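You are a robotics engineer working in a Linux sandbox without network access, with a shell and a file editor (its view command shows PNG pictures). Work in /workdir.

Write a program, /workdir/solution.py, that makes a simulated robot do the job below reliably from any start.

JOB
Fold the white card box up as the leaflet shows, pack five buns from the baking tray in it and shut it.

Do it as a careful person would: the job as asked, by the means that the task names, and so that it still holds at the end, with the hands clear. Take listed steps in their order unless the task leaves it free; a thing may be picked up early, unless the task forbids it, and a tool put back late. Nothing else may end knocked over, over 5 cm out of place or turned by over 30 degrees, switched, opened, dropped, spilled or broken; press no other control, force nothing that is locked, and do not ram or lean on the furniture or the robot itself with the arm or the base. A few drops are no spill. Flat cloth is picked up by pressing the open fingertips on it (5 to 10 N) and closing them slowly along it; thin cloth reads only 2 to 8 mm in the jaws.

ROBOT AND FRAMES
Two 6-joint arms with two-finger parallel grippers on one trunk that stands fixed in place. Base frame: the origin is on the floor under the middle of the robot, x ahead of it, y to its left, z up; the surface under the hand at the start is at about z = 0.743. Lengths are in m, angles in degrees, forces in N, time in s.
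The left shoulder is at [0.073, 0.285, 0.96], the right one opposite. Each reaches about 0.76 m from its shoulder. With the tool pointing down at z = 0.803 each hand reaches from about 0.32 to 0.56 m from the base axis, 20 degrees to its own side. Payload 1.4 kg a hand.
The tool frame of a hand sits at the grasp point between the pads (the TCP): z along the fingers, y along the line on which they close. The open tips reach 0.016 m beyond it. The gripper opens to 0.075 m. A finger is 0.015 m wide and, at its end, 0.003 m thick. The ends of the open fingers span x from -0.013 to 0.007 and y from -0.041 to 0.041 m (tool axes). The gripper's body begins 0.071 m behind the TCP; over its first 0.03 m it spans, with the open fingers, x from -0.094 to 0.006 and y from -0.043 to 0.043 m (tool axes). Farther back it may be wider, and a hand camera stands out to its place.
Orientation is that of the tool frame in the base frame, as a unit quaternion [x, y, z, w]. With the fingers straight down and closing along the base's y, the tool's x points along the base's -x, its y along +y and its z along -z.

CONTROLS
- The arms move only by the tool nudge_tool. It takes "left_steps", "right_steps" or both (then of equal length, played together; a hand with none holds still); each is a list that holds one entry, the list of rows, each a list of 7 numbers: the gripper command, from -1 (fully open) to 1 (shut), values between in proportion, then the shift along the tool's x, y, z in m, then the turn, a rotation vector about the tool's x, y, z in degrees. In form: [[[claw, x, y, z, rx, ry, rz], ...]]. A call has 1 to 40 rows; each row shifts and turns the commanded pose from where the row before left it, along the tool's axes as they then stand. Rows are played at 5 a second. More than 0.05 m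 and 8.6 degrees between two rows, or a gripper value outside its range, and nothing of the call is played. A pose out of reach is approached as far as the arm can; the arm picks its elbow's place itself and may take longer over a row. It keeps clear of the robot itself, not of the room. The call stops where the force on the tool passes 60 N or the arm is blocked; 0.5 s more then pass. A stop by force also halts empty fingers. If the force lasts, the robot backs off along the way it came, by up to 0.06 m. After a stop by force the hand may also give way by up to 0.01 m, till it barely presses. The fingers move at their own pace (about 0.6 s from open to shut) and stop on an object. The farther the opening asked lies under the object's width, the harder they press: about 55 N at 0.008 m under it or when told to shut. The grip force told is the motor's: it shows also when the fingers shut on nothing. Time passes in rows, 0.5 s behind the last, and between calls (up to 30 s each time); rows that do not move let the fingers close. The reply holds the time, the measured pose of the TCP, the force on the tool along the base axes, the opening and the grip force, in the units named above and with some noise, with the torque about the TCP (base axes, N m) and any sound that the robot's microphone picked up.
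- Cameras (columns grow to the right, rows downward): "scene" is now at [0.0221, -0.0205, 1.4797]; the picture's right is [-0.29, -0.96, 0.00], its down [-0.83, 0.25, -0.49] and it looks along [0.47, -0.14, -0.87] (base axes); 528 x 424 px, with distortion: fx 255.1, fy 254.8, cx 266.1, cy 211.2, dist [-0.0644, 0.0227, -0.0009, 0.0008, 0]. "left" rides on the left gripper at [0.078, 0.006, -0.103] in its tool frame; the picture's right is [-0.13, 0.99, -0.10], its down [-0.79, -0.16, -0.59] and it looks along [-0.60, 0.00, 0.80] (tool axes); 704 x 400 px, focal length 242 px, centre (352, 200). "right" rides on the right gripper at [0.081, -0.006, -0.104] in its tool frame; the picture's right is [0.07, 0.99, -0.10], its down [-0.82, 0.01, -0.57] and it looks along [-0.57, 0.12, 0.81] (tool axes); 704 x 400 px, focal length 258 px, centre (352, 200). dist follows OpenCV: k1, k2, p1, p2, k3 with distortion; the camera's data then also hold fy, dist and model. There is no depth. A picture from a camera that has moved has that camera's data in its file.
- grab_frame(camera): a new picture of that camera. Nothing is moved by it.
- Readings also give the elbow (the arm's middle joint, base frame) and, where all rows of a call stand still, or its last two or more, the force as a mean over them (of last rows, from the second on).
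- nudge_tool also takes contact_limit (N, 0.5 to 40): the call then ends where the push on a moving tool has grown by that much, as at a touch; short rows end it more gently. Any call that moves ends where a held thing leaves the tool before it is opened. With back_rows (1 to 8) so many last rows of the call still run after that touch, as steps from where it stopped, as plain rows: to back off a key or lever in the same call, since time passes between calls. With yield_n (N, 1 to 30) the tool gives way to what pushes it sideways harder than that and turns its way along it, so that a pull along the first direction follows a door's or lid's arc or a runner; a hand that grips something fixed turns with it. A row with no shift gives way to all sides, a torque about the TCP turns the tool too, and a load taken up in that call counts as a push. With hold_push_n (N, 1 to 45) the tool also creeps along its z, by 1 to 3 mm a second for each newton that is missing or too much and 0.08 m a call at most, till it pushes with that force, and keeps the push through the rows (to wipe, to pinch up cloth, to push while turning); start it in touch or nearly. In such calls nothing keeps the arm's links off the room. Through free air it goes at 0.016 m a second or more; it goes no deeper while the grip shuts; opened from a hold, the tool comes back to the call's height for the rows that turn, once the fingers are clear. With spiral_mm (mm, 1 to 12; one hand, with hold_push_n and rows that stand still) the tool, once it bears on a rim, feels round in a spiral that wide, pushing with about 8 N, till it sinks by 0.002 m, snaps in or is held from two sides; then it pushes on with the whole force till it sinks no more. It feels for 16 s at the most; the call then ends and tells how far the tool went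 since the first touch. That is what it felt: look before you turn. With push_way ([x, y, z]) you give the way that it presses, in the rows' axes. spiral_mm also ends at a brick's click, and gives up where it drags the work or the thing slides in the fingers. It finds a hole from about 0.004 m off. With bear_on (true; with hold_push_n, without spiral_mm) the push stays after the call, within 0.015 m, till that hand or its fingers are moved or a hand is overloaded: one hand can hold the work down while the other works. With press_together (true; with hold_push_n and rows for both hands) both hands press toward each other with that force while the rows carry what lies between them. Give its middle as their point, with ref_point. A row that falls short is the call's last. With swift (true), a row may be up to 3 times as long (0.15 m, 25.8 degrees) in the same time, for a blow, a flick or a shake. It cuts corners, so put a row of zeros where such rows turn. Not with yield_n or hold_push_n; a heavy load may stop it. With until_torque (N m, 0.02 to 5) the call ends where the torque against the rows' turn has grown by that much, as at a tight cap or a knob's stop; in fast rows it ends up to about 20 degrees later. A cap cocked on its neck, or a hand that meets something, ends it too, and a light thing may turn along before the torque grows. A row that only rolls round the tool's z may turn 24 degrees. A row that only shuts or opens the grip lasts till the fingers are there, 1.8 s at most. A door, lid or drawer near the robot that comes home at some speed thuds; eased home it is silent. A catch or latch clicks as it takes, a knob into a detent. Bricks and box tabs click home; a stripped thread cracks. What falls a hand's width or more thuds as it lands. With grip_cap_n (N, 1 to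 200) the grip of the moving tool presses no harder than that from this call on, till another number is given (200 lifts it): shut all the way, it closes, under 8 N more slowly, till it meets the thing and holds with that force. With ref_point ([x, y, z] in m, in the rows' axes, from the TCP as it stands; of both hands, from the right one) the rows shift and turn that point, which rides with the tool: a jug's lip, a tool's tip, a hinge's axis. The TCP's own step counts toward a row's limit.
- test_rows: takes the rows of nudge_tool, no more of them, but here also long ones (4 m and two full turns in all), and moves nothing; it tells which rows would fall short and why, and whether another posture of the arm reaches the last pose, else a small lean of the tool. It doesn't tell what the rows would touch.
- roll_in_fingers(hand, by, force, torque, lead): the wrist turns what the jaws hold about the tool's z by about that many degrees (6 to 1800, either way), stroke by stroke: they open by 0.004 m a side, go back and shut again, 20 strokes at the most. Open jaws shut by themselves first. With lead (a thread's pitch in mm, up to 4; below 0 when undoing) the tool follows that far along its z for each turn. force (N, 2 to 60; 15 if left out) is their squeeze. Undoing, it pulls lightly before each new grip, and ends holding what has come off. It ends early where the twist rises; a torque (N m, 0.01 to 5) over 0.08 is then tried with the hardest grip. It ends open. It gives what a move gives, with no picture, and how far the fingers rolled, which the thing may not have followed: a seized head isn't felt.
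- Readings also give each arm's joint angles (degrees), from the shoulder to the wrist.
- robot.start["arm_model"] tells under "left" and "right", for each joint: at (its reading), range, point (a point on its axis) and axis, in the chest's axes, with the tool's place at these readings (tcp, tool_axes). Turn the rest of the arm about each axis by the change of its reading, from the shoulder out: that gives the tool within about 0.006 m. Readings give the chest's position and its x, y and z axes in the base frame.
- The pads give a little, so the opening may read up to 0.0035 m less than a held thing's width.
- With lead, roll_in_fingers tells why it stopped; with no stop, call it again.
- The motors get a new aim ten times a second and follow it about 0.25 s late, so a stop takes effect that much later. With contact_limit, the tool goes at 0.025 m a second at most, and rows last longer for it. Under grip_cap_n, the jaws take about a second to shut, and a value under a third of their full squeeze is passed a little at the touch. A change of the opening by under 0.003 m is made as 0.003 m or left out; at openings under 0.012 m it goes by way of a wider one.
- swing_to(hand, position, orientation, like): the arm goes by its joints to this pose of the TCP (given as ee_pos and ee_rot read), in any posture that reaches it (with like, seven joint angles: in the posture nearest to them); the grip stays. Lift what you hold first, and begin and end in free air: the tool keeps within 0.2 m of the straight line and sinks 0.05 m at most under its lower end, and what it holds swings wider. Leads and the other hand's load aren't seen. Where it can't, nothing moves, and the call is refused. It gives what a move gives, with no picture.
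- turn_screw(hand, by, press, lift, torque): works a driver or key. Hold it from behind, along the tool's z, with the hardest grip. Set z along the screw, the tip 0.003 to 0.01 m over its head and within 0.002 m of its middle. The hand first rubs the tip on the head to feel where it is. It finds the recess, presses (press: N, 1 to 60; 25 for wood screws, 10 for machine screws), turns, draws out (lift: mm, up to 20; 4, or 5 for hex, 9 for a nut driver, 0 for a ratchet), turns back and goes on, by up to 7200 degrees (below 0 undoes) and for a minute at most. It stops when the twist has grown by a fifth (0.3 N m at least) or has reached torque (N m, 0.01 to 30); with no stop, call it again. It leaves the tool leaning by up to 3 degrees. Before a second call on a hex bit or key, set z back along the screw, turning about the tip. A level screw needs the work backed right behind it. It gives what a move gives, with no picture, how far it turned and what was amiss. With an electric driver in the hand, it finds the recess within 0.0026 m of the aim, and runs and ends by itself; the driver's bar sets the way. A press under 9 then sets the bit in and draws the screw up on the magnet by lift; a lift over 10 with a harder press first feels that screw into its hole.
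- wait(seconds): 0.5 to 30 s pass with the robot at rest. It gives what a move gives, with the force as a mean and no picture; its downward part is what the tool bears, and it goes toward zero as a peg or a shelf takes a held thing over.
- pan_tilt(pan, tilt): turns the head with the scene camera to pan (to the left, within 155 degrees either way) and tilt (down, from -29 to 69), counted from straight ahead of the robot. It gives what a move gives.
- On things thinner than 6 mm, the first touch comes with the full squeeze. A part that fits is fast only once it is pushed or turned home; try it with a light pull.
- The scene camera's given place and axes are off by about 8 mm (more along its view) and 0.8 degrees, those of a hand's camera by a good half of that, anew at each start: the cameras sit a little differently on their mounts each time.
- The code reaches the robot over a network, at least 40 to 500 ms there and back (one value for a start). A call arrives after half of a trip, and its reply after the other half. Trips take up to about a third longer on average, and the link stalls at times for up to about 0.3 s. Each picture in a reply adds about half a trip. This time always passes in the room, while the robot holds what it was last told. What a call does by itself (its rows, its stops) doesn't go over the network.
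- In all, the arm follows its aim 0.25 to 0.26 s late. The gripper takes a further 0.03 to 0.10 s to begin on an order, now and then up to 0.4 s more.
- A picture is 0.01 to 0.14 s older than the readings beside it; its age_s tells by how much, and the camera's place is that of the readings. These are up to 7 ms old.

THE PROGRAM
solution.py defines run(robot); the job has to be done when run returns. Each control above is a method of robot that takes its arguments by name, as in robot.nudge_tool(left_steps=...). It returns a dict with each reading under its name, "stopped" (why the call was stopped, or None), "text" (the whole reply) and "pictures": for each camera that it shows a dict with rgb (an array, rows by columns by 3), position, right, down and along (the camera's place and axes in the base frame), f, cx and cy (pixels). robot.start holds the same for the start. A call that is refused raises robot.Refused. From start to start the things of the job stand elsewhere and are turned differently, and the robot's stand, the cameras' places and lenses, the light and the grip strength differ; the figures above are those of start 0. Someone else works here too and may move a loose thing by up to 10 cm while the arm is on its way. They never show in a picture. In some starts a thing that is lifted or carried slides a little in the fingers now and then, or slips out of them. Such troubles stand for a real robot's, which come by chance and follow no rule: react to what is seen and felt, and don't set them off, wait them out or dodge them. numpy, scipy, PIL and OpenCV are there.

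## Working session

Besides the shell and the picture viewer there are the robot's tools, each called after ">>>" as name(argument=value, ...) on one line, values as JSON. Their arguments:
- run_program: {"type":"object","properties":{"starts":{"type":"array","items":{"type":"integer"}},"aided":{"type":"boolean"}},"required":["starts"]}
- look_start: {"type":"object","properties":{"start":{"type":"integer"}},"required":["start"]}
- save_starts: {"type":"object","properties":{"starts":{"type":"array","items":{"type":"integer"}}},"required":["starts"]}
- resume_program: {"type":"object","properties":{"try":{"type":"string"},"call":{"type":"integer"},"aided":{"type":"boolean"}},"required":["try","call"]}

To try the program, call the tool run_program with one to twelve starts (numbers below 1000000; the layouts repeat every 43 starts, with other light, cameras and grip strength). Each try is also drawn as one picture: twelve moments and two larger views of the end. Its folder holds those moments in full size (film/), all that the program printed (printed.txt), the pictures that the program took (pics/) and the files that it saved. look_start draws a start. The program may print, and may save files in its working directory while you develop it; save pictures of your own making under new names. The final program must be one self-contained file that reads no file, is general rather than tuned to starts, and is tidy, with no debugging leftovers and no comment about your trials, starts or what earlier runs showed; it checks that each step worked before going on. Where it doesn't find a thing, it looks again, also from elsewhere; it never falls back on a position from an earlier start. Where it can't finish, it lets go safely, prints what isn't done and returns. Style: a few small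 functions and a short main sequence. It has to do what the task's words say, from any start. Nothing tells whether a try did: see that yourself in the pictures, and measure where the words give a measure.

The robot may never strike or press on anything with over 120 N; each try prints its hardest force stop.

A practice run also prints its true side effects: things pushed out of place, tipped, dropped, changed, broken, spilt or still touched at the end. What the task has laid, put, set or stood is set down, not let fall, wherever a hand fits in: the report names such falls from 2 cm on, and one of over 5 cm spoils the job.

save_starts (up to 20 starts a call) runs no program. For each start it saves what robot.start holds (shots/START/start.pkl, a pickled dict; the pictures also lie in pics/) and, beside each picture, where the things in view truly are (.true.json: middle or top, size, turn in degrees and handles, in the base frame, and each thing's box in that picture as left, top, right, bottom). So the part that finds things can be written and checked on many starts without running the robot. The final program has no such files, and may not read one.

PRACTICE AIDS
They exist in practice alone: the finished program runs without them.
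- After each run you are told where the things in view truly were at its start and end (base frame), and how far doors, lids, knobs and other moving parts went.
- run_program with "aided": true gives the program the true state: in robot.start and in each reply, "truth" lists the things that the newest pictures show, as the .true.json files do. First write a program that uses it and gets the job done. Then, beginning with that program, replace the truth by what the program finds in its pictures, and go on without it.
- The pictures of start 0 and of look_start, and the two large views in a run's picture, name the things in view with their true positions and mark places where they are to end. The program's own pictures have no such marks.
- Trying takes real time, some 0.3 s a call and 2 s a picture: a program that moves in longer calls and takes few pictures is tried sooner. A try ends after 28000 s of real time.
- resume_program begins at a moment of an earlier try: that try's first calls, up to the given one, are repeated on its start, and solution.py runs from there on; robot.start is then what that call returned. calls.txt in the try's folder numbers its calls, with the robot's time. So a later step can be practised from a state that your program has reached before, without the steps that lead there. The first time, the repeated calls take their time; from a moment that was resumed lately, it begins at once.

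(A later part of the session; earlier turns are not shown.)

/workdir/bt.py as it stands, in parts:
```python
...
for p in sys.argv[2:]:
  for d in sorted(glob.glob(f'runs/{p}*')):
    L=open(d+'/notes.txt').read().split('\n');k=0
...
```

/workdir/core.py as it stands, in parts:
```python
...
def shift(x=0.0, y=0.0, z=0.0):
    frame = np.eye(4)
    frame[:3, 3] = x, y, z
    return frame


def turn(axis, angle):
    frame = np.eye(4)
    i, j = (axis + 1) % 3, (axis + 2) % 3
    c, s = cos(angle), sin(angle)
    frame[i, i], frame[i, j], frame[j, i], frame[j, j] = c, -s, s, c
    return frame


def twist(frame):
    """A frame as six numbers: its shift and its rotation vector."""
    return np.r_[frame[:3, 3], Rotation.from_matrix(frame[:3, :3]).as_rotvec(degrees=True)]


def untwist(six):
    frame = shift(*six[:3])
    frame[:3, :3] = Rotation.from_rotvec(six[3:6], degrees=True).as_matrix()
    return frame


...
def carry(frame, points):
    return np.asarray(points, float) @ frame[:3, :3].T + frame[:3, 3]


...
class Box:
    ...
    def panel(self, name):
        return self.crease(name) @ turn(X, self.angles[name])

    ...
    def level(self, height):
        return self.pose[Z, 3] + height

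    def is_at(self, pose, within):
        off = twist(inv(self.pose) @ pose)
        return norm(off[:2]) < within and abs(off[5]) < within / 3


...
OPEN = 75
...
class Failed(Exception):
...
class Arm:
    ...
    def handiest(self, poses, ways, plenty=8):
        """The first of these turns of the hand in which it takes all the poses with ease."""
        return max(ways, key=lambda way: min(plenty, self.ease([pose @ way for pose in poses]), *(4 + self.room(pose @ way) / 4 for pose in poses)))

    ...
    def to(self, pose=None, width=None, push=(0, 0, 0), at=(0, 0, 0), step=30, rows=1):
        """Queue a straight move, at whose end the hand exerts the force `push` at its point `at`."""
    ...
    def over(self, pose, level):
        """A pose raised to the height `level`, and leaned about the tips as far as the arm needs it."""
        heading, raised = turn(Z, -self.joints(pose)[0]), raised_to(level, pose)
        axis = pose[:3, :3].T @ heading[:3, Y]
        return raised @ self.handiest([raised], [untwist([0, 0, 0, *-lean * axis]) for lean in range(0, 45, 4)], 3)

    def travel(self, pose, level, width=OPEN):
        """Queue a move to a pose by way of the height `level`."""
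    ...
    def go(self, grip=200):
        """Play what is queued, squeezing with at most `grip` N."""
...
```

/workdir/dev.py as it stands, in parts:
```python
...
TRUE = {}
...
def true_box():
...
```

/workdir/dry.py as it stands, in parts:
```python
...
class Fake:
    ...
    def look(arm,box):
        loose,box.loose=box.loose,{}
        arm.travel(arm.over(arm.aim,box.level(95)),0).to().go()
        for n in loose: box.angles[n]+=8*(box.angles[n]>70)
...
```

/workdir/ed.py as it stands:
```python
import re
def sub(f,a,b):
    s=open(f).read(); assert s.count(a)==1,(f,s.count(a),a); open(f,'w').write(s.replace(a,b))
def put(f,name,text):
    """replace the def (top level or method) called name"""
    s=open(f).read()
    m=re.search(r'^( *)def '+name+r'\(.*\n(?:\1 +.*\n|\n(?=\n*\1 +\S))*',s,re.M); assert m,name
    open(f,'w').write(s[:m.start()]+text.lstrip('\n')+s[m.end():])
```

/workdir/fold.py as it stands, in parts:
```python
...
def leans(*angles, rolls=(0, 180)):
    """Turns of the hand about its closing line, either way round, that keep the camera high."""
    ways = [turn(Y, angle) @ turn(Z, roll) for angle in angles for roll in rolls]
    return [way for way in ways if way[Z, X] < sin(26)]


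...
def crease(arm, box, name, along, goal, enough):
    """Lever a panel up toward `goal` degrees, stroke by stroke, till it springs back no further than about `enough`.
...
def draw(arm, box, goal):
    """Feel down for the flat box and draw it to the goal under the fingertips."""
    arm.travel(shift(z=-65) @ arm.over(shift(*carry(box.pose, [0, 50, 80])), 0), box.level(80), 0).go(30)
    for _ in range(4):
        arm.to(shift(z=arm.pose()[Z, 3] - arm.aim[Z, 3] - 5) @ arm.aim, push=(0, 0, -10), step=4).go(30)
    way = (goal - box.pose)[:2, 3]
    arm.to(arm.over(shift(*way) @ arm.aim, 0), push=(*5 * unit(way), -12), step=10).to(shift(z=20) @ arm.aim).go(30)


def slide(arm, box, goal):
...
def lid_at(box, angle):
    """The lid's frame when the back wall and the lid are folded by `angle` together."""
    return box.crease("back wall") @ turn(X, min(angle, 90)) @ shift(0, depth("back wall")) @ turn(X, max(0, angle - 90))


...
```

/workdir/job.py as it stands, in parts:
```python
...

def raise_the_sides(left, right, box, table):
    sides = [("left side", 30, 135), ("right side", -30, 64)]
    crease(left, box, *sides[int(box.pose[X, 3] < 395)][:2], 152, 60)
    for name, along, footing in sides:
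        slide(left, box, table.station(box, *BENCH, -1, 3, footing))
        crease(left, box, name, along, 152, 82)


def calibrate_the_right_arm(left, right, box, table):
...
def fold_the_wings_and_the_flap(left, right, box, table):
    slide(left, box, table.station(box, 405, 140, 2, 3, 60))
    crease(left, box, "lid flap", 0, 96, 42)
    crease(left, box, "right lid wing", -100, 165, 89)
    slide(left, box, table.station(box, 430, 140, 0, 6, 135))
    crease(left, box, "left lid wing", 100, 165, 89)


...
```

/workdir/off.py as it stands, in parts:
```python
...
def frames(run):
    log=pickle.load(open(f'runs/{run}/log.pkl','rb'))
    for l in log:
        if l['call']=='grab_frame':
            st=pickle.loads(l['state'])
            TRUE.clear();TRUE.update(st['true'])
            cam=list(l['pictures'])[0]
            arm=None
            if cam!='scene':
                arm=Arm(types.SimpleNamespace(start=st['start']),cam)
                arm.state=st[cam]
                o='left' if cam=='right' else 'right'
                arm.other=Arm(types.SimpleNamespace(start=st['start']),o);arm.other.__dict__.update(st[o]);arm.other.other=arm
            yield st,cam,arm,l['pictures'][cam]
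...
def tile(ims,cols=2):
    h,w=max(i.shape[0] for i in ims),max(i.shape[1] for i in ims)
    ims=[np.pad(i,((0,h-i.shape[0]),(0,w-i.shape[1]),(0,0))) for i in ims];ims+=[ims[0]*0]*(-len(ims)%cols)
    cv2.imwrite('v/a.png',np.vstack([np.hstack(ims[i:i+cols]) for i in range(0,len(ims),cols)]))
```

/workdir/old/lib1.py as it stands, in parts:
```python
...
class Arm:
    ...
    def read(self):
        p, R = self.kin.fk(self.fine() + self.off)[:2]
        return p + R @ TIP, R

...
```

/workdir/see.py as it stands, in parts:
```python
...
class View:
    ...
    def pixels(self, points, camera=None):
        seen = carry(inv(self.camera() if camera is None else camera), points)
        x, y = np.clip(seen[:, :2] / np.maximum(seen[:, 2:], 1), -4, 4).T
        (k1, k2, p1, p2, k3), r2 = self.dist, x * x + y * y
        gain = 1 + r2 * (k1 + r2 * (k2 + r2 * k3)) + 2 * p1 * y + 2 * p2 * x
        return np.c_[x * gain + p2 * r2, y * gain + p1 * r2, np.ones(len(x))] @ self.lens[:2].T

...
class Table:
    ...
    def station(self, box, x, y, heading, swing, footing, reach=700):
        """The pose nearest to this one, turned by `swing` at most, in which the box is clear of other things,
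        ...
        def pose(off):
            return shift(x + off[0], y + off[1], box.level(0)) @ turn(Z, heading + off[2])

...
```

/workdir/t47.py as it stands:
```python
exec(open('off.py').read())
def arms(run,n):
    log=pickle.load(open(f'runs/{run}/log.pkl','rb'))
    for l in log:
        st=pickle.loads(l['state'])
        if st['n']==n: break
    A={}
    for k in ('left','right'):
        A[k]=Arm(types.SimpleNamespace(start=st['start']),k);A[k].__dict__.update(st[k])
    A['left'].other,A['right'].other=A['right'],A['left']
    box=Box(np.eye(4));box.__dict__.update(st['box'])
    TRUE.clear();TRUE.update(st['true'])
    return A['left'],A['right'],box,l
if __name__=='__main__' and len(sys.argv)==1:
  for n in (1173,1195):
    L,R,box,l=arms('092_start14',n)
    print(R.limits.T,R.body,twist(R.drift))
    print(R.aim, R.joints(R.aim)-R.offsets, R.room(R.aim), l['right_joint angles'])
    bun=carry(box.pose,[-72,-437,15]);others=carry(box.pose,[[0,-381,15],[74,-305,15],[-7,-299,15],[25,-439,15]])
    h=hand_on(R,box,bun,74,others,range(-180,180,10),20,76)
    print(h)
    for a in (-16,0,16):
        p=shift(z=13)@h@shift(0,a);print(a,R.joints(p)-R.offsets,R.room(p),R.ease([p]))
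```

```bash
cd /workdir && python3 - <<'E'
from ed import *
put('fold.py','slide','''
def drag(arm, box, goal, sides):
    """Take the box by one of these raised sides and drag it to the goal."""
    holds = [inv(box.pose) @ box.panel(name) @ shift(along, 32) @ turn(X, upright * (90 - box.angles[name]) - 90) @ way
             for upright in (0.5, 1.2) for way in leans(0, 15, -15) for along in (0, 45, -45) for name in sides]
    hold = arm.handiest([box.pose, goal, shift(z=50) @ box.pose, shift(z=50) @ goal], holds)
    arm.travel(box.pose @ hold, box.level(80), 30).to(width=0, rows=4).go(30)
    for part in np.linspace(0, 1, 5):
        arm.to(box.pose @ untwist(twist(inv(box.pose) @ goal) * part) @ shift(z=1) @ hold, step=15)
    arm.to().to(width=30, rows=3).to(arm.aim @ shift(z=25)).to(arm.over(arm.aim @ shift(z=20), 0)).to(width=OPEN, rows=2).go(30)
    box.pose = goal


def slide(arm, box, goal):
    if box.is_at(goal, 15):
        return
    sides = [name for name in ("left side", "right side") if box.angles[name] > 50]
    if sides:
        drag(arm, box, goal, sides)
    else:
        draw(arm, box, goal)
    look(arm, box)
    if not box.is_at(goal, 30):
        raise Failed("the box did not come along")
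''')
sub('fold.py','''.to(shift(z=20) @ arm.aim).go(30)
''','''.to(shift(z=20) @ arm.aim).go(30)
    box.pose = shift(*way) @ box.pose
''')
put('job.py','raise_the_sides','''
def raise_the_sides(left, right, box, table):
    sides = [("left side", 30, 405, 135), ("right side", -30, 378, 64)]
    crease(left, box, *sides[int(box.pose[X, 3] < 395)][:2], 152, 60)
    for name, along, x, footing in sides:
        slide(left, box, table.station(box, x, 275, -1, 3, footing))
        crease(left, box, name, along, 152, 82)
''')
sub('job.py','table.station(box, 405, 140, 2, 3, 60)','table.station(box, 380, 140, 2, 3, 60)')
E
cat dry.py; grep -n -A14 'free_side' runs/094_start43/notes.txt | sed 's/  */ /g; s/\[ /[/g' | cut -c1-230 | head -48
```

```text
exec(''.join(open(f+'.py').read() for f in 'core see fold buns job'.split()))
import pickle,sys,types
from lay import layout
class Fake:
    class Refused(Exception): pass
    def __init__(s,S): s.start=S;s.r=dict(S,stopped=None,text='click');s.t=0;s.n=0
    def test_rows(s,**k): return {'text':''}
    def pan_tilt(s,**k): pass
    def wait(s,**k): return s.r
    def nudge_tool(s,grip_cap_n=0,**k):
        s.r=dict(s.r);s.n+=1
        for key,v in k.items():
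            side=key[:-6];T=shift(*s.r[side+'_ee_pos']);T[:3,:3]=Rotation.from_quat(s.r[side+'_ee_rot']).as_matrix()
            for row in v[0]: T=T@untwist(row[1:])
            s.t+=len(v[0])/5+.7
            s.r[side+'_ee_pos'],s.r[side+'_ee_rot']=T[:3,3],Rotation.from_matrix(T[:3,:3]).as_quat()
            s.r[side+'_gripper_width']=max((1-row[0])/2*.075,.05 if grip_cap_n<5 else .002)
        return s.r
import lay
exec(''.join(open(f+'.py').read() for f in 'core see fold buns job'.split()).replace('3]) > 30:','3]) > 3000:'))
_f=Arm.fail
def _g(a,why):
    import traceback;print('  fail',why,[f.name for f in traceback.extract_stack()][3:-1]);_f(a,why)
Arm.fail=_g
for st in map(int,sys.argv[1:]):
    robot=Fake(pickle.load(open(f'shots/{st}/start.pkl','rb')))
    bs,_,b=layout(st);b=b[0];first=[shift(*np.multiply(1000,b['centre']))@turn(Z,b['yaw'])]
    BUNS=[np.multiply(1000,u['centre']) for u in bs]
    def find_blank(view,box):
        box.pose=first.pop() if first else shift(410,230,box.level(0))@turn(Z,b['yaw']);return 1
    Table.view=lambda s:None;Table.chart=lambda *a:None;Table.station=lambda s,box,x,y,h,*a,**k:shift(x,y,box.level(0))@turn(Z,h)
    Arm.view=types.SimpleNamespace(play=np.zeros(6),share=1);glance=lambda arm:arm.view
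    true_up_bracket=match=locate=lambda *a,**k:1
    def look(arm,box):
        loose,box.loose=box.loose,{}
        arm.travel(arm.over(arm.aim,box.level(95)),0).to().go()
        for n in loose: box.angles[n]+=8*(box.angles[n]>70)
    find_buns=lambda view,box:list(BUNS)
    free_side=stays_down=lambda *a:1;card_beside=lambda *a:0;Table.angle=lambda *a:30
    if st==int(sys.argv[1]): real=move_bun
    def move_bun(arm,box,bun,seat,*a):
        real(arm,box,bun,seat,*a);bun[:]=carry(box.pose,[*seat,15])
    run(robot);print(st,round(robot.t),robot.n,end='; ')
669: free_side 1.0
670-1274 1482s r [-67 -495 0] err [1 -1 -2 0 0 0] w 41.6/0 |
671-1276 1484s r [-64 -496 12] err [4 -3 0 0 0 0] w 41.6/0 |
672-1278 1494s r [3 -90 80] err [3 0 0 0 0 0] w 24.8/0 | stopped in row 39 (right hand): the held thing left the tool; the commanded pose is now the measured one
673- ?? fail right lost its hold ['move_bun', 'g', 'approach', 'go']
674-1280 1501s r [-67 -494 72] err [1 0 0 0 0 0] w 0.0/0 |
675-1282 1504s r [-67 -495 102] err [1 -1 0 0 0 0] w 54.6/55 |
676-1284 1507s r [-58 -648 214] err [1 -1 0 0 0 0] w 74.5/75 |
677- buns [6 -550] [142 -412] [72 -363] [19 -474] true [-11 -186 11] [8 -552 15] [144 -413 15] [21 -477 15] [76 -363 15]
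678-1287 1512s r [95 -423 132] err [1 4 2 1 -1 0] w 74.5/75 |
679- buns [137 -421] [71 -373] true [-11 -186 11] [7 -552 15] [143 -413 15] [20 -477 15] [76 -363 15]
680-1290 1515s r [70 -249 129] err [-1 -1 -1 0 0 0] w 74.5/75 |
681- buns [141 -416] [74 -366] true [-11 -186 11] [8 -552 15] [144 -413 15] [21 -477 15] [76 -363 15]
682-1293 1517s r [47 -54 131] err [-1 0 1 0 0 0] w 74.5/75 |
683- buns true [-11 -186 11] [8 -552 15] [144 -413 15] [21 -477 15] [76 -363 15]
--
690: free_side 1.0
691-1304 1538s r [13 -549 1] err [2 2 -1 0 0 0] w 40.9/0 |
692-1306 1540s r [14 -549 12] err [3 2 0 0 0 0] w 40.9/0 |
693-1308 1549s r [3 -87 73] err [3 3 0 0 0 0] w 40.9/0 |
694- approach 0.61 pose err [0.9 2.9 1.9 -0.3] LB 90/87 wt 89/85 iw 89/94 fl 53/45 off [0. -0.1 -0.1 0.1 -0.1 -0. ]
695-1311 1551s r [0 4 73] err [0 -1 0 0 0 0] w 40.9/0 |
696-1313 1555s r [0 3 5] err [0 -2 2 0 0 0] w 40.9/0 |
697-1315 1557s r [1 -9 28] err [1 -3 -3 -1 0 0] w 54.9/55 |
698-1317 1564s r [-57 -649 213] err [-1 0 -1 0 0 0] w 74.9/75 |
699- buns [-1 -1] [143 -412] [72 -363] [19 -474] true [-11 -186 11] [0 4 14] [144 -413 15] [22 -477 15] [76 -363 15]
700-1320 1569s r [96 -426 131] err [2 0 1 0 -1 0] w 74.9/75 |
701- buns [138 -421] [71 -373] true [-11 -186 11] [0 4 14] [143 -413 15] [21 -477 15] [76 -363 15]
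702-1323 1572s r [70 -247 131] err [-2 1 1 1 0 0] w 74.9/75 |
703- buns [141 -416] [74 -364] true [-11 -186 11] [0 4 14] [144 -413 15] [22 -477 15] [76 -363 15]
704-1326 1574s r [48 -54 130] err [1 0 0 0 0 0] w 74.9/75 |
--
710: free_side -0.12
711-1334 1593s l [-1 0 1] err [-1 0 -1 0 0 0] w 40.9/0 |
712-1336 1595s l [0 0 11] err [0 0 -1 0 0 0] w 40.9/0 |
713-1338 1599s l [37 55 42] err [0 0 1 0 0 0] w 40.9/0 |
714- approach 0.67 pose err [-0.7 -0.7 1.9 0.1] LB 90/87 wt 89/85 iw 89/94 fl 53/45 off [-0. -0.1 -0. 0.5 -0.1 0. ]
715-1341 1601s l [35 56 39] err [-2 1 -2 0 0 0] w 40.9/0 |
716-1343 1603s l [36 55 1] err [-1 0 -2 0 0 0] w 40.9/0 |
717-1345 1606s l [37 57 31] err [0 0 -2 0 0 0] w 54.9/55 |
718-1347 1613s l [-183 346 212] err [-1 -1 -2 0 0 0] w 74.9/75 |
719- buns [34 52] [144 -411] [73 -362] [21 -474] true [-11 -186 11] [35 55 14] [144 -413 15] [22 -477 15] [76 -363 15]
720-1350 1618s r [97 -424 130] err [2 1 0 0 0 0] w 74.9/75 |
721- buns [72 -370] [139 -420] true [-10 -186 11] [35 55 14] [145 -413 15] [23 -477 15] [77 -363 15]
722-1353 1621s r [72 -246 129] err [-1 1 -1 0 0 0] w 74.9/75 |
723- buns [143 -416] [76 -364] true [-10 -186 11] [35 55 14] [145 -413 15] [23 -477 15] [77 -363 15]
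724-1356 1623s r [48 -54 131] err [0 0 1 0 0 0] w 74.9/75 |
--
```

```bash
cd /workdir && for r in $(grep -l 'held thing' runs/0[7-9]*/notes.txt); do echo $r; grep -B4 -A0 'held thing' $r | grep -E 'w (0|[2-5][0-9])\.[0-9]/0|free_side' | sed 's/  */ /g; s/\[ /[/g; s/; the comm.*//' | cut -c1-150 | tail -12; done | tail -70
```

```text
runs/075_start28/notes.txt
runs/075_start7/notes.txt
runs/075_start8/notes.txt
runs/077_start0/notes.txt
runs/084_start0/notes.txt
runs/084_start12/notes.txt
1449 1925s l [44 35 15] err [0 -2 7 -1 0 0] w 44.3/0 | 435 191 745 -41 Rs89 bw28
1656 2264s l [69 65 18] err [-2 2 -1 0 0 0] w 47.9/0 |
1658 2268s l [37 55 43] err [0 2 1 0 -1 0] w 47.9/0 |
1661 2271s l [38 55 43] err [1 2 1 0 -1 0] w 47.9/0 |
1663 2274s l [46 57 16] err [9 3 9 1 -2 -1] w 29.4/0 | 452 275 745 -60 wt90 stopped in row 7 (left hand): the held thing left the tool
runs/084_start2/notes.txt
runs/084_start28/notes.txt
1233 1783s r [58 -276 8] err [-2 4 0 0 0 0] w 24.3/0 | stopped in row 17 (right hand): the held thing left the tool
1294 1896s r [140 -251 6] err [0 1 -2 0 0 0] w 48.6/0 |
1296 1898s r [140 -250 19] err [0 2 0 0 0 0] w 48.6/0 F[10 2 -2] g2 |
1327 1949s l [175 -79 15] err [-3 1 -4 0 1 0] w 47.4/0 F[10 -4 -4] g3 |
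1329 1956s l [-3 2 69] err [-3 -1 -3 0 0 0] w 47.4/0 | 398 158 745 -31 RB87 bw32
1332 1959s l [-3 2 69] err [-3 -1 -3 0 0 0] w 47.4/0 |
1334 1963s l [-3 4 7] err [-3 1 -3 1 0 0] w 26.6/0 | 391 142 745 -19 Rs90 LB87 fw90 bw31 stopped in row 10 (left hand): the held thing left the tool
runs/084_start33/notes.txt
runs/084_start37/notes.txt
runs/084_start7/notes.txt
runs/088_start0/notes.txt
runs/088_start10/notes.txt
runs/088_start18/notes.txt
runs/088_start2/notes.txt
1184 1297s r [65 -99 26] err [10 -6 14 0 -4 0] w 50.1/0 F[-5 -7 15] g29 |
1190 1302s r [64 -105 14] err [9 -11 2 -1 -4 1] w 50.1/0 F[-4 -1 36] g29 |
runs/088_start35/notes.txt
runs/088_start9/notes.txt
runs/092_start0/notes.txt
 free_side 0.46
1287 1666s r [-49 -495 4] err [-2 0 2 0 0 0] w 40.3/0 |
1289 1669s r [-47 -496 70] err [-47 -501 -3 0 0 170] w 31.7/0 | stopped in row 9 (right hand): the held thing left the tool
 free_side 1.0
1390 1862s r [25 -539 1] err [-1 0 -1 0 0 0] w 37.6/0 |
1392 1866s r [61 -503 80] err [61 -508 6 -3 4 -109] w 21.1/0 | stopped in row 11 (right hand): the held thing left the tool
runs/092_start10/notes.txt
runs/092_start12/notes.txt
runs/092_start2/notes.txt
runs/092_start20/notes.txt
runs/092_start27/notes.txt
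runs/092_start28/notes.txt
runs/092_start35/notes.txt
runs/092_start37/notes.txt
runs/092_start8/notes.txt
runs/092_start9/notes.txt
runs/094_start43/notes.txt
 free_side 1.0
1274 1482s r [-67 -495 0] err [1 -1 -2 0 0 0] w 41.6/0 |
1276 1484s r [-64 -496 12] err [4 -3 0 0 0 0] w 41.6/0 |
1278 1494s r [3 -90 80] err [3 0 0 0 0 0] w 24.8/0 | stopped in row 39 (right hand): the held thing left the tool
runs/094_start44/notes.txt
runs/094_start46/notes.txt
runs/094_start47/notes.txt
runs/094_start49/notes.txt
 free_side 1.0
1182 1529s r [81 -508 5] err [1 0 3 0 0 0] w 46.7/0 |
1184 1531s r [81 -507 14] err [0 1 2 0 0 0] w 46.7/0 |
1186 1534s r [90 -480 75] err [90 -390 2 0 0 -86] w 28.1/0 | stopped in row 8 (right hand): the held thing left the tool
runs/094_start57/notes.txt
runs/094_start71/notes.txt
 free_side -1.0
1363 1716s r [242 -215 12] err [7 3 10 0 -2 0] w 45.6/0 | stops so far: 1, the hardest at 60 N
1365 1718s r [238 -217 13] err [3 2 1 0 -1 0] w 45.6/0 | stops so far: 1, the hardest at 60 N
1426 1815s l [51 -33 9] err [-2 0 -3 0 0 -1] w 47.3/0 | stops so far: 1, the hardest at 60 N
1428 1819s l [33 -43 37] err [-4 2 -4 1 0 0] w 47.3/0 | stops so far: 1, the hardest at 60 N
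1431 1821s l [39 -46 43] err [2 -1 2 0 0 0] w 48.3/0 | stops so far: 1, the hardest at 60 N
runs/094_start80/notes.txt
```

```bash
cd /workdir && cat > hb.py <<'E'
# held bun in the hand's frame, per grasp
import sys
sys.argv.append('x')
exec(open('t47.py').read())
import glob
for p in sys.argv[1:-1]:
  for d in sorted(glob.glob(f'runs/{p}*')):
    log=pickle.load(open(d+'/log.pkl','rb'));out=[];prev=None
    for l in log:
        if l['call']!='nudge_tool':continue
        st=pickle.loads(l['state'])
        if st['box']['angles']['back wall']<15: continue
        cur=None
        for k in ('left','right'):
            w=l[k+'_gripper_width']*1000
            if st[k]['width']==0 and w>15:
                A=Arm(types.SimpleNamespace(start=st['start']),k);A.__dict__.update(st[k]);TRUE.clear();TRUE.update(st['true'])
                B=[t for t in l.get('truth',[]) if t['name']=='bun']
                if not B: continue
                M=inv(A.pose())@st['box']['pose']@inv(true_box().pose)
                b=min(B,key=lambda t:norm(carry(M,np.multiply(1000,t['centre']))));c=carry(M,np.multiply(1000,b['centre']))
                cur=k
                if prev is None: out.append(f"\n{d[5:].replace('start','')} {st['n']} {k[0]} s{b['size'][0]*1000:.0f} lean{math.degrees(math.asin(A.pose()[2,0])):.0f}:")
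                out.append(f"w{w:.1f}g{l[k+'_grasp_force']:.1f}({c[0]:.0f},{c[2]:.0f})t{b.get('tilt',0)}"+' LEFT'*bool(l['stopped']))
        prev=cur
    print(*out,end='')
E
python3 hb.py 094_start43 094_start49 094_start71 092_start0 | cut -c1-200
```

```text
094_43 1274 r s48 lean0: w41.6g3.2(-1,15)t0 w41.6g3.3(-1,15)t0 w24.8g0.0(-115,-31)t170 LEFT 
094_43 1304 r s48 lean20: w40.9g2.9(5,13)t0 w40.9g3.5(5,13)t0 w40.9g2.6(5,11)t1 w40.9g3.0(5,8)t1 w40.9g3.0(4,9)t0 
094_43 1334 l s48 lean4: w40.9g3.3(1,14)t0 w40.9g3.9(1,13)t0 w40.9g3.8(-0,14)t0 w40.9g3.3(1,13)t0 w40.9g3.5(1,14)t0 
094_43 1367 r s48 lean20: w41.6g2.5(12,11)t0 w41.6g3.2(11,11)t0 w41.6g2.9(8,9)t1 w41.6g3.0(7,7)t1 w41.6g3.2(6,8)t0 
094_43 1400 l s48 lean5: w40.3g5.5(-1,14)t0 w40.3g5.1(-1,13)t1 w40.3g5.4(-5,14)t1 w40.3g5.4(-2,13)t1 w40.3g5.6(-1,13)t0 
094_43 1433 r s48 lean20: w38.5g6.0(11,13)t0 w36.7g7.0(11,12)t0 w36.7g7.0(5,12)t1 w36.7g6.8(5,8)t1 w36.7g7.1(4,9)t0
094_49 1097 r s51 lean20: w47.1g3.3(8,12)t0 w47.1g2.9(7,12)t0 w47.1g3.1(12,8)t1 w47.1g2.9(8,6)t1 w47.1g3.2(7,7)t0 
094_49 1116 l s51 lean4: w46.7g2.7(0,12)t0 w46.7g3.0(0,13)t0 w46.7g3.4(-6,13)t0 w46.7g2.3(-3,12)t1 w46.7g3.2(-2,13)t1 
094_49 1138 r s51 lean20: w47.1g3.0(8,10)t0 w47.1g3.3(8,10)t0 w47.1g3.0(10,6)t1 w47.1g2.7(7,4)t1 w47.1g2.9(6,5)t0 
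094_49 1160 l s51 lean5: w44.8g4.3(2,11)t0 w44.8g4.0(1,11)t0 w44.8g4.6(-11,12)t1 w44.9g4.3(-2,12)t1 w44.9g3.9(-3,12)t1 
094_49 1182 r s51 lean20: w46.7g2.6(6,9)t1 w46.7g2.7(7,9)t1 w28.1g0.1(-23,-54)t173 LEFT 
094_49 1215 r s51 lean21: w38.9g5.1(3,1)t2 w16.2g0.1(5,-6)t1 
094_49 1244 r s51 lean20: w45.1g2.6(7,14)t0 w45.1g3.3(6,14)t0 w45.1g2.8(10,10)t1 w45.1g2.4(7,8)t1 w45.1g3.4(6,9)t0 
094_49 1277 r s51 lean20: w47.1g3.0(8,10)t0 w47.1g3.0(8,10)t0 w47.1g3.6(10,6)t2 w47.1g3.4(7,3)t1 w47.1g2.5(7,3)t0
094_71 1175 r s53 lean22: w37.2g5.6(4,-2)t2 w17.4g0.3(7,-7)t1 
094_71 1190 r s53 lean21: w38.9g2.3(7,-2)t1 w16.1g0.0(8,-8)t0 
094_71 1205 r s53 lean20: w47.3g4.2(13,9)t1 w47.3g3.6(12,10)t1 w47.3g3.7(10,10)t12 w47.3g3.3(6,5)t12 w47.3g4.1(7,6)t10 
094_71 1227 l s53 lean4: w47.9g2.8(-3,12)t0 w44.2g6.2(-2,10)t0 w44.2g5.5(-2,11)t0 
094_71 1244 l s53 lean4: w46.0g5.7(-8,12)t0 w46.0g5.8(-8,11)t0 w46.0g4.9(-8,11)t0 w46.0g5.6(-7,12)t1 w46.0g5.4(-7,13)t0 
094_71 1266 r s53 lean20: w46.9g3.5(15,8)t0 w46.9g3.1(14,9)t0 w46.9g2.7(11,7)t16 w46.9g3.0(10,6)t15 w45.9g3.9(11,7)t12 
094_71 1288 l s53 lean4: w46.5g5.2(-3,12)t0 w46.5g5.2(-3,10)t1 w46.5g4.8(-3,11)t12 w46.5g5.0(-3,13)t12 w46.5g5.4(-3,13)t12 
094_71 1310 r s53 lean20: w48.1g2.6(11,11)t0 w48.1g3.0(10,10)t0 w48.1g2.5(8,11)t16 w48.1g3.2(5,7)t15 w48.1g3.1(4,7)t15 
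094_71 1332 r s53 lean32: w47.3g3.3(16,7)t0 w47.3g3.3(16,6)t1 w43.8g6.8(12,6)t3 w43.8g6.6(11,1)t3 w43.8g6.6(10,2)t1 
094_71 1363 r s53 lean46: w45.6g3.8(4,-0)t1 w45.6g3.5(3,0)t1 w17.8g0.0(-1,-79)t180 LEFT 
094_71 1396 l s53 lean45: w48.6g2.1(2,7)t0 w45.1g4.7(2,5)t1 w45.1g5.0(3,5)t0 
094_71 1424 l s53 lean12: w47.7g2.6(-2,10)t0 w47.3g2.5(-2,9)t1 w47.3g2.6(-7,10)t2 w48.3g0.0(-2,-7)t0 
094_71 1471 l s53 lean4: w50.3g2.5(-10,12)t0 w44.2g6.0(-10,11)t0 w44.2g5.4(-10,12)t0 
094_71 1499 l s53 lean45: w47.1g3.1(3,5)t0 w43.7g5.7(3,4)t3 w43.7g6.2(4,4)t0
092_0 1287 r s48 lean20: w40.3g4.1(5,10)t0 w31.7g0.0(-18,-51)t0 LEFT 
092_0 1305 r s48 lean20: w39.9g4.4(4,15)t0 w39.9g4.6(9,9)t4 w39.9g4.8(6,9)t2 w39.9g3.9(6,7)t1 w39.9g5.0(5,9)t0 
092_0 1327 l s48 lean4: w41.3g3.9(8,14)t0 w41.3g3.5(-4,14)t0 w41.3g3.7(-0,13)t0 w41.3g3.8(2,14)t1 w41.3g3.7(2,14)t1 
092_0 1350 r s48 lean20: w36.6g4.9(19,9)t0 w36.6g5.2(11,7)t7 w36.6g5.4(13,1)t7 w36.6g5.3(13,2)t0 
092_0 1370 l s48 lean4: w40.3g4.5(9,13)t0 w40.3g4.0(-7,14)t1 w40.3g4.3(-1,14)t0 w40.3g4.2(-1,13)t0 
092_0 1390 r s48 lean20: w37.6g2.6(31,3)t0 w21.1g0.0(-34,-57)t0 LEFT 
092_0 1408 r s48 lean21: w34.0g3.9(26,-1)t0 
092_0 1421 r s48 lean20: w40.3g4.3(21,8)t0 w39.9g3.7(8,7)t6 w39.9g4.0(8,7)t6 w39.9g3.5(8,8)t0 
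092_0 1441 r s48 lean20: w40.9g2.5(24,7)t0 w40.9g2.4(14,6)t1 w40.9g2.8(17,1)t2 w40.9g2.6(16,4)t0 
092_0 1461 r s48 lean20: w40.9g2.6(25,6)t0 w40.9g2.6(9,7)t1 w40.9g2.5(10,4)t1 w40.9g2.4(9,6)t0
```

```bash
cd /workdir && ls runs/094_start43 | head; cat runs/094_start43/printed.txt | head -5; tail -3 runs/094_start43/calls.txt; grep -n -B3 -A12 'held thing left' runs/094_start49/notes.txt | sed 's/  */ /g; s/\[ /[/g' | cut -c1-200; grep -A3 -B8 -m1 '!! FAILED' runs/094_start49/notes.txt | sed 's/  */ /g; s/\[ /[/g' | cut -c1-220
```

```text
calls.txt
film
film.png
log.pkl
notes.txt
pics
printed.txt
solution.py
table.pkl
Trying to lock the front: the tabs did not click home.
Trying to pack the buns: a bun is not where it was.
Trying to pack the buns: a bun is not where it was.
1505 1845.5 s nudge_tool
1506 1845.6 s grab_frame
1507 1848.5 s pan_tilt
300-570 761s l [-20 -147 -6] err [-5 7 -6 2 1 0] w 58.0/53 F[1 -3 31] g0 |
301-572 762s l [-20 -134 -2] err [-5 15 -9 3 1 0] w 35.4/36 F[-1 -2 30] g0 | 409 272 738 -5 wt5 iw90
302-574 764s l [-20 -126 -1] err [-5 11 -9 3 1 0] w 20.7/19 F[2 -3 31] g8 | wt8 iw141
303:576 766s l [-18 -138 13] err [-3 -8 8 -4 2 1] w 19.4/19 | 408 275 738 -6 wt3 iw114 stopped in row 3 (left hand): the held thing left the tool; the commanded pose is now the measured one
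304- ?? fail left lost its hold ['crease_the_front', 'crease', 'lever', 'go']
305-578 768s l [-17 -135 24] err [0 3 -5 1 0 0] w 74.8/75 | 409 305 738 -6 LF82 iw76
306-580 771s l [-20 -160 84] err [-4 4 -11 3 0 0] w 75.0/75 | 409 308 738 -6
307-583 774s l [43 -124 95] err [0 1 0 0 0 0] w 75.0/75 |
308- look 0.73 pose err [-4. -1. 2.3 0.4] RF 78/82 off [0. 0.1 0.1 0.2 0.1 -0. ]
309-586 781s l [-94 1 30] err [1 1 -1 0 0 0] w 2.4/0 | 407 308 738 -6 Ls85
310-588 785s l [-91 -39 77] err [0 1 0 0 0 0] w 74.2/75 | 409 270 738 -6 Ls84
311-590 788s l [-44 76 96] err [1 1 1 0 0 0] w 74.2/75 |
312- look 0.74 pose err [2.6 0.4 2.3 0.7] RF 78/82 off [0. -0. -0. 0.1 -0.2 0. ]
313-593 794s l [-15 -160 24] err [0 -2 -1 0 0 0] w 74.2/75 |
314- approach 0.70 pose err [-1.9 -2.7 2.3 0.7] RF 78/82 off [-0. 0. 0. 0.2 0. -0. ]
315-596 797s l [-20 -156 -4] err [-6 2 -4 0 1 0] w 74.4/75 F[1 0 32] g0 |
316-598 799s l [-21 -143 -7] err [-6 11 -7 2 1 0] w 54.1/52 F[-2 -2 29] g0 | 410 270 738 -6
317-600 800s l [-20 -132 -1] err [-5 15 -7 4 0 0] w 36.3/32 F[2 -5 30] g0 | wt4 iw94
318-602 802s l [-20 -123 -1] err [-5 14 -8 3 0 0] w 21.1/19 F[2 -4 30] g6 | wt6 iw146
319:604 804s l [-19 -133 11] err [-4 -3 5 -2 2 1] w 19.2/19 | 409 277 738 -6 LB86 wt3 iw115 stopped in row 3 (left hand): the held thing left the tool; the commanded pose is now the measured one
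320- ?? fail left lost its hold ['crease_the_front', 'crease', 'lever', 'go']
321-606 806s l [-17 -132 23] err [1 1 -3 1 -1 -1] w 74.6/75 | 412 301 738 -6 iw81
322-608 808s l [-14 -156 84] err [-4 6 -11 3 1 0] w 74.8/75 | 412 304 738 -6
323-611 812s l [49 -120 97] err [3 0 2 0 0 0] w 74.8/75 |
324- look 0.73 pose err [-2.1 -1.6 2.3 0.1] RF 78/82 off [0. 0.1 0.1 0. 0.1 -0. ]
325-614 815s l [-17 -144 24] err [-2 -1 0 0 0 0] w 74.8/75 |
326- approach 0.59 pose err [-0.7 -3.4 2.3 0.2] RF 78/82 off [-0. 0. 0. 0. 0.1 0. ]
327-617 819s l [-23 -131 -7] err [-8 -1 -5 -1 1 0] w 74.5/75 F[2 0 42] g0 |
328-619 820s l [-22 -124 -7] err [-7 1 -6 0 2 0] w 64.2/54 F[0 -5 42] g7 | 412 302 738 -6
329-621 822s l [-22 -122 -6] err [-7 2 -6 0 1 0] w 59.4/52 F[-1 -5 42] g16 | 412 301 738 -6 RB86 fw2 wt2 iw94
330-623 824s l [-22 -121 -4] err [-7 1 -5 0 1 0] w 59.0/55 F[1 -5 42] g22 | fw5 wt4 iw101
331-625 825s l [-22 -120 -2] err [-7 1 -6 1 1 0] w 58.8/55 F[2 -7 42] g20 | fw9
--
379-716 928s r [57 -82 38] err [2 3 10 1 -1 0] w 30.9/32 F[-2 0 6] g0 | wt7 iw115
380-718 929s r [56 -80 34] err [1 5 9 1 -1 0] w 30.9/32 F[-1 -2 7] g0 | wt9 iw116
381-720 931s r [57 -81 32] err [2 6 12 1 -1 0] w 29.3/28 F[0 2 9] g8 | Ls84 Rs84 iw119
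382:722 933s r [58 -83 37] err [3 6 25 0 -5 1] w 22.0/22 | 391 204 739 -20 Ls86 Rs86 wt12 iw129 stopped in row 5 (right hand): the held thing left the tool; the commanded pose is now the measured one
383- ?? fail right lost its hold ['attempt', 'lock_the_front', 'roll_front', 'go']
384-724 935s r [56 -87 27] err [1 5 15 0 -4 1] w 17.3/15 F[-2 2 28] g17 | 391 205 738 -20 Ls87 Rs87 wt19
385-726 937s r [57 -88 30] err [2 6 18 1 -4 0] w 10.4/0 F[-3 0 17] g42 | 391 206 738 -19 Ls88 Rs88 fw91 wt42 iw126
386-728 939s r [55 -93 18] err [0 0 6 -1 -4 0] w 9.3/0 F[-2 6 40] g36 | wt48 iw125
387-730 941s r [58 -88 30] err [3 6 18 1 -4 0] w 10.2/0 F[-2 4 17] g7 | fw90 wt50 iw122
388-732 943s r [55 -93 18] err [0 1 6 0 -4 0] w 9.9/0 F[-1 2 40] g6 | wt52 iw121
389-734 945s r [56 -91 20] err [1 2 8 1 -4 0] w 13.8/13 F[-3 0 29] g4 | Ls87 Rs87 fw89 wt58 iw107
390-736 947s r [59 -87 30] err [4 6 18 2 -4 0] w 9.1/0 F[-1 4 12] g11 | Ls88 Rs88 fw90 wt59 iw119
391-738 949s r [56 -93 17] err [1 0 5 0 -4 0] w 9.1/0 F[-4 -4 41] g11 |
392-740 951s r [56 -91 17] err [1 3 5 1 -2 0] w 13.3/13 F[-1 1 28] g1 | fw89 wt74 iw98
393-742 954s r [58 -87 24] err [3 6 12 1 -2 0] w 9.0/0 F[-1 -2 19] g38 | 391 207 739 -19 fw90 wt70 iw110
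394-744 955s r [55 -93 12] err [0 1 0 0 -2 0] w 8.9/0 F[1 7 39] g38 |
--
636- free_side 1.0
637-1182 1529s r [81 -508 5] err [1 0 3 0 0 0] w 46.7/0 |
638-1184 1531s r [81 -507 14] err [0 1 2 0 0 0] w 46.7/0 |
639:1186 1534s r [90 -480 75] err [90 -390 2 0 0 -86] w 28.1/0 | stopped in row 8 (right hand): the held thing left the tool; the commanded pose is now the measured one
640- ?? fail right lost its hold ['move_bun', 'g', 'approach', 'go']
641-1188 1536s r [79 -509 71] err [-1 -1 -1 0 0 0] w 0.0/0 |
642-1190 1538s r [70 -508 101] err [0 0 0 0 0 0] w 55.1/55 |
643-1192 1542s r [-63 -653 219] err [-1 -1 0 0 0 0] w 75.0/75 |
644- buns [34 51] [-39 54] [65 -344] [147 -477] true [36 57 14] [-38 59 14] [83 -439 15] [68 -342 15] [151 -475 15]
645-1195 1547s r [94 -430 132] err [2 1 2 0 -1 0] w 75.0/75 |
646- buns [69 -348] [151 -476] true [35 58 14] [-39 59 14] [86 -438 15] [70 -342 15] [154 -474 15]
647-1198 1550s r [68 -251 130] err [-1 2 0 0 0 0] w 75.0/75 |
648- buns true [35 58 14] [-39 59 14] [86 -438 15] [70 -341 15] [154 -474 15]
649-1201 1553s r [47 -55 130] err [3 0 0 0 0 0] w 75.0/75 |
650- buns [38 52] [-35 54] true [35 57 14] [-39 59 14] [85 -438 15] [69 -342 15] [153 -474 15]
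651- buns [82 -443] true [35 57 14] [-39 59 14] [85 -438 15] [69 -342 15] [153 -474 15]
1296 1710s r [68 -253 130] err [-1 0 0 0 0 0] w 75.0/75 |
 buns true [35 58 14] [-39 59 14] [86 -438 15] [1 7 14] [39 -38 14]
1299 1713s r [44 -55 133] err [0 0 3 0 0 0] w 75.0/75 |
 buns [36 51] [38 -43] [2 3] [-37 54] true [35 57 14] [-39 59 14] [85 -438 15] [1 7 14] [39 -38 14]
 buns [82 -443] true [35 57 14] [-39 59 14] [85 -438 15] [1 7 14] [39 -38 14]
1302 1720s r [-62 -654 221] err [-2 -1 1 0 1 0] w 75.0/75 |
1304 1723s r [85 -441 70] err [3 2 2 0 0 0] w 75.0/75 |
 buns true [35 58 14] [-39 59 14] [86 -438 15] [1 7 14] [39 -38 14]
!! FAILED a bun is not where it was ['pack_the_buns:1141', 'move_bun:1013', 'take_bun:996']
1307 1725s r [88 -439 70] err [2 1 0 0 0 0] w 75.0/75 |
1309 1727s r [88 -441 123] err [1 -2 2 0 0 0] w 75.0/75 |
1311 1729s l [-191 340 222] err [0 1 1 0 0 0] w 74.9/75 |
```

```bash
cd /workdir && cat off.py | head -30; cat > gp.py <<'E'
# grasp pictures: RUN:call ...
import sys
sys.argv.append('x')
exec(open('t47.py').read())
ims=[]
for a in sys.argv[1:-1]:
    run,n=a.split(':');n=int(n)
    L,R,box,l=arms(run,n);aim=R.aim;end=R.pose()
    L,R,box,l=arms(run,n-2)
    v=View(l['pictures']['right'],R)
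    g=np.stack(np.meshgrid(np.arange(70,-70,-.5),np.arange(70,-70,-.5),[0],indexing='ij'),-1)[:,:,0]
    h=shift(*aim[:2,3],box.level(14))@turn(Z,math.degrees(math.atan2(-aim[0,1],aim[1,1])))
    im=cv2.remap(v.rgb,np.float32(v.pixels(carry(h,g.reshape(-1,3)))).reshape(280,280,2),None,cv2.INTER_LINEAR)[...,::-1].copy()
    for s in (-1,1): cv2.rectangle(im,(140-s*64,126),(140-s*70,154),(0,255,0),1)
    cv2.putText(im,a[9:],(2,14),0,.5,(0,255,255),1);ims.append(im)
tile(ims,4)
E
for s in 49 57 71; do grep -A1 free_side runs/094_start$s/notes.txt | grep -B1 -E 'err \[ *-?[0-9]+ +-?[0-9]+ +(9|1[0-9]|2[0-9]) ' | cut -c1-90; done
```

```text
import pickle,sys,time,types
exec(''.join(open(f+'.py').read() for f in 'core see fold buns job dev'.split()))
def frames(run):
    log=pickle.load(open(f'runs/{run}/log.pkl','rb'))
    for l in log:
        if l['call']=='grab_frame':
            st=pickle.loads(l['state'])
            TRUE.clear();TRUE.update(st['true'])
            cam=list(l['pictures'])[0]
            arm=None
            if cam!='scene':
                arm=Arm(types.SimpleNamespace(start=st['start']),cam)
                arm.state=st[cam]
                o='left' if cam=='right' else 'right'
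                arm.other=Arm(types.SimpleNamespace(start=st['start']),o);arm.other.__dict__.update(st[o]);arm.other.other=arm
            yield st,cam,arm,l['pictures'][cam]
def overlay(view,box,scale=2):
    im=cv2.resize(view.rgb[...,::-1],None,fx=scale,fy=scale,interpolation=cv2.INTER_CUBIC)
    view.card=view.cardness(box)
    px,ac,sight,like=view.profiles(box,np.linspace(-2,2,9))
    for p,a,s,l in zip(px,ac,sight,like.max(1)):
        if s: cv2.circle(im,tuple(np.int32(np.round(((p+.5)*scale-.5)*16))),20,(0,200,0) if l>.08 else (0,0,255),-1,cv2.LINE_AA,4)
    return im
def restore(st,arm):
    box=Box(np.eye(4));box.__dict__.update(st['box']);box.angles=dict(box.angles)
    if arm: arm.__dict__.update(arm.state)
    return box
def tile(ims,cols=2):
    h,w=max(i.shape[0] for i in ims),max(i.shape[1] for i in ims)
    ims=[np.pad(i,((0,h-i.shape[0]),(0,w-i.shape[1]),(0,0))) for i in ims];ims+=[ims[0]*0]*(-len(ims)%cols)
    free_side 1.0
1215 1579s r [ 157 -467   12] err [ 6  0 10 -1 -1  0] w 38.9/0 F[-2  1  7] g5 |
    free_side -1.0
1454 1763s r [  84 -300   13] err [ 7  4 11  1 -1  0] w 37.2/0 F[-2  0  7] g5 | stops so f
--
    free_side -1.0
1471 1792s r [  82 -298   12] err [ 1  6 10  1 -1  0] w 40.8/0 | stops so far: 6, the hard
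    free_side -1.0
1175 1379s r [  55 -284   13] err [ 3  9 11  2 -1  0] w 37.2/0 | stops so far: 1, the hard
--
    free_side -0.87
1190 1410s r [  69 -285   13] err [ 2  5 11  1  0  0] w 38.9/0 | stops so far: 1, the hard
--
    free_side -1.0
1351 1691s r [ 248 -218   23] err [13  7 21  1 -3  0] w 0.0/0 | stops so far: 1, the harde
--
    free_side -1.0
1363 1716s r [ 242 -215   12] err [ 7  3 10  0 -2  0] w 45.6/0 | stops so far: 1, the hard
```

```bash
cd /workdir && python3 gp.py 094_start49:1215 094_start49:1244 094_start57:1454 094_start57:1471 094_start71:1175 094_start71:1190 094_start71:1205 094_start71:1351 094_start71:1363 094_start49:1182 094_start43:1274 094_start43:1304; python3 - <<'E'
import pickle
log=pickle.load(open('/workdir/runs/094_start71/log.pkl','rb'))
for t in log[1174]['truth']:
    if t['name'] in('bun','baking tray'): print(t)
E
```

```text
{'name': 'bun', 'centre': [0.583, -0.141, 0.76], 'size': [0.053, 0.056, 0.024], 'yaw': 67.0, 'tilt': 0, 'foot_top_z': [0.748, 0.772]}
{'name': 'bun', 'centre': [0.672, -0.111, 0.76], 'size': [0.053, 0.056, 0.024], 'yaw': -2.0, 'tilt': 0, 'foot_top_z': [0.748, 0.772]}
{'name': 'bun', 'centre': [0.481, -0.098, 0.76], 'size': [0.053, 0.056, 0.024], 'yaw': -98.0, 'tilt': 0, 'foot_top_z': [0.748, 0.772]}
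{'name': 'bun', 'centre': [0.653, -0.204, 0.76], 'size': [0.053, 0.056, 0.024], 'yaw': 14.0, 'tilt': 0, 'foot_top_z': [0.748, 0.772]}
{'name': 'bun', 'centre': [0.491, -0.169, 0.758], 'size': [0.053, 0.056, 0.024], 'yaw': 115.0, 'tilt': 2, 'foot_top_z': [0.745, 0.771]}
{'name': 'baking tray', 'centre': [0.574, -0.146, 0.749], 'size': [0.165, 0.26, 0.01], 'yaw': 84.0, 'tilt': 0, 'foot_top_z': [0.744, 0.754]}
```

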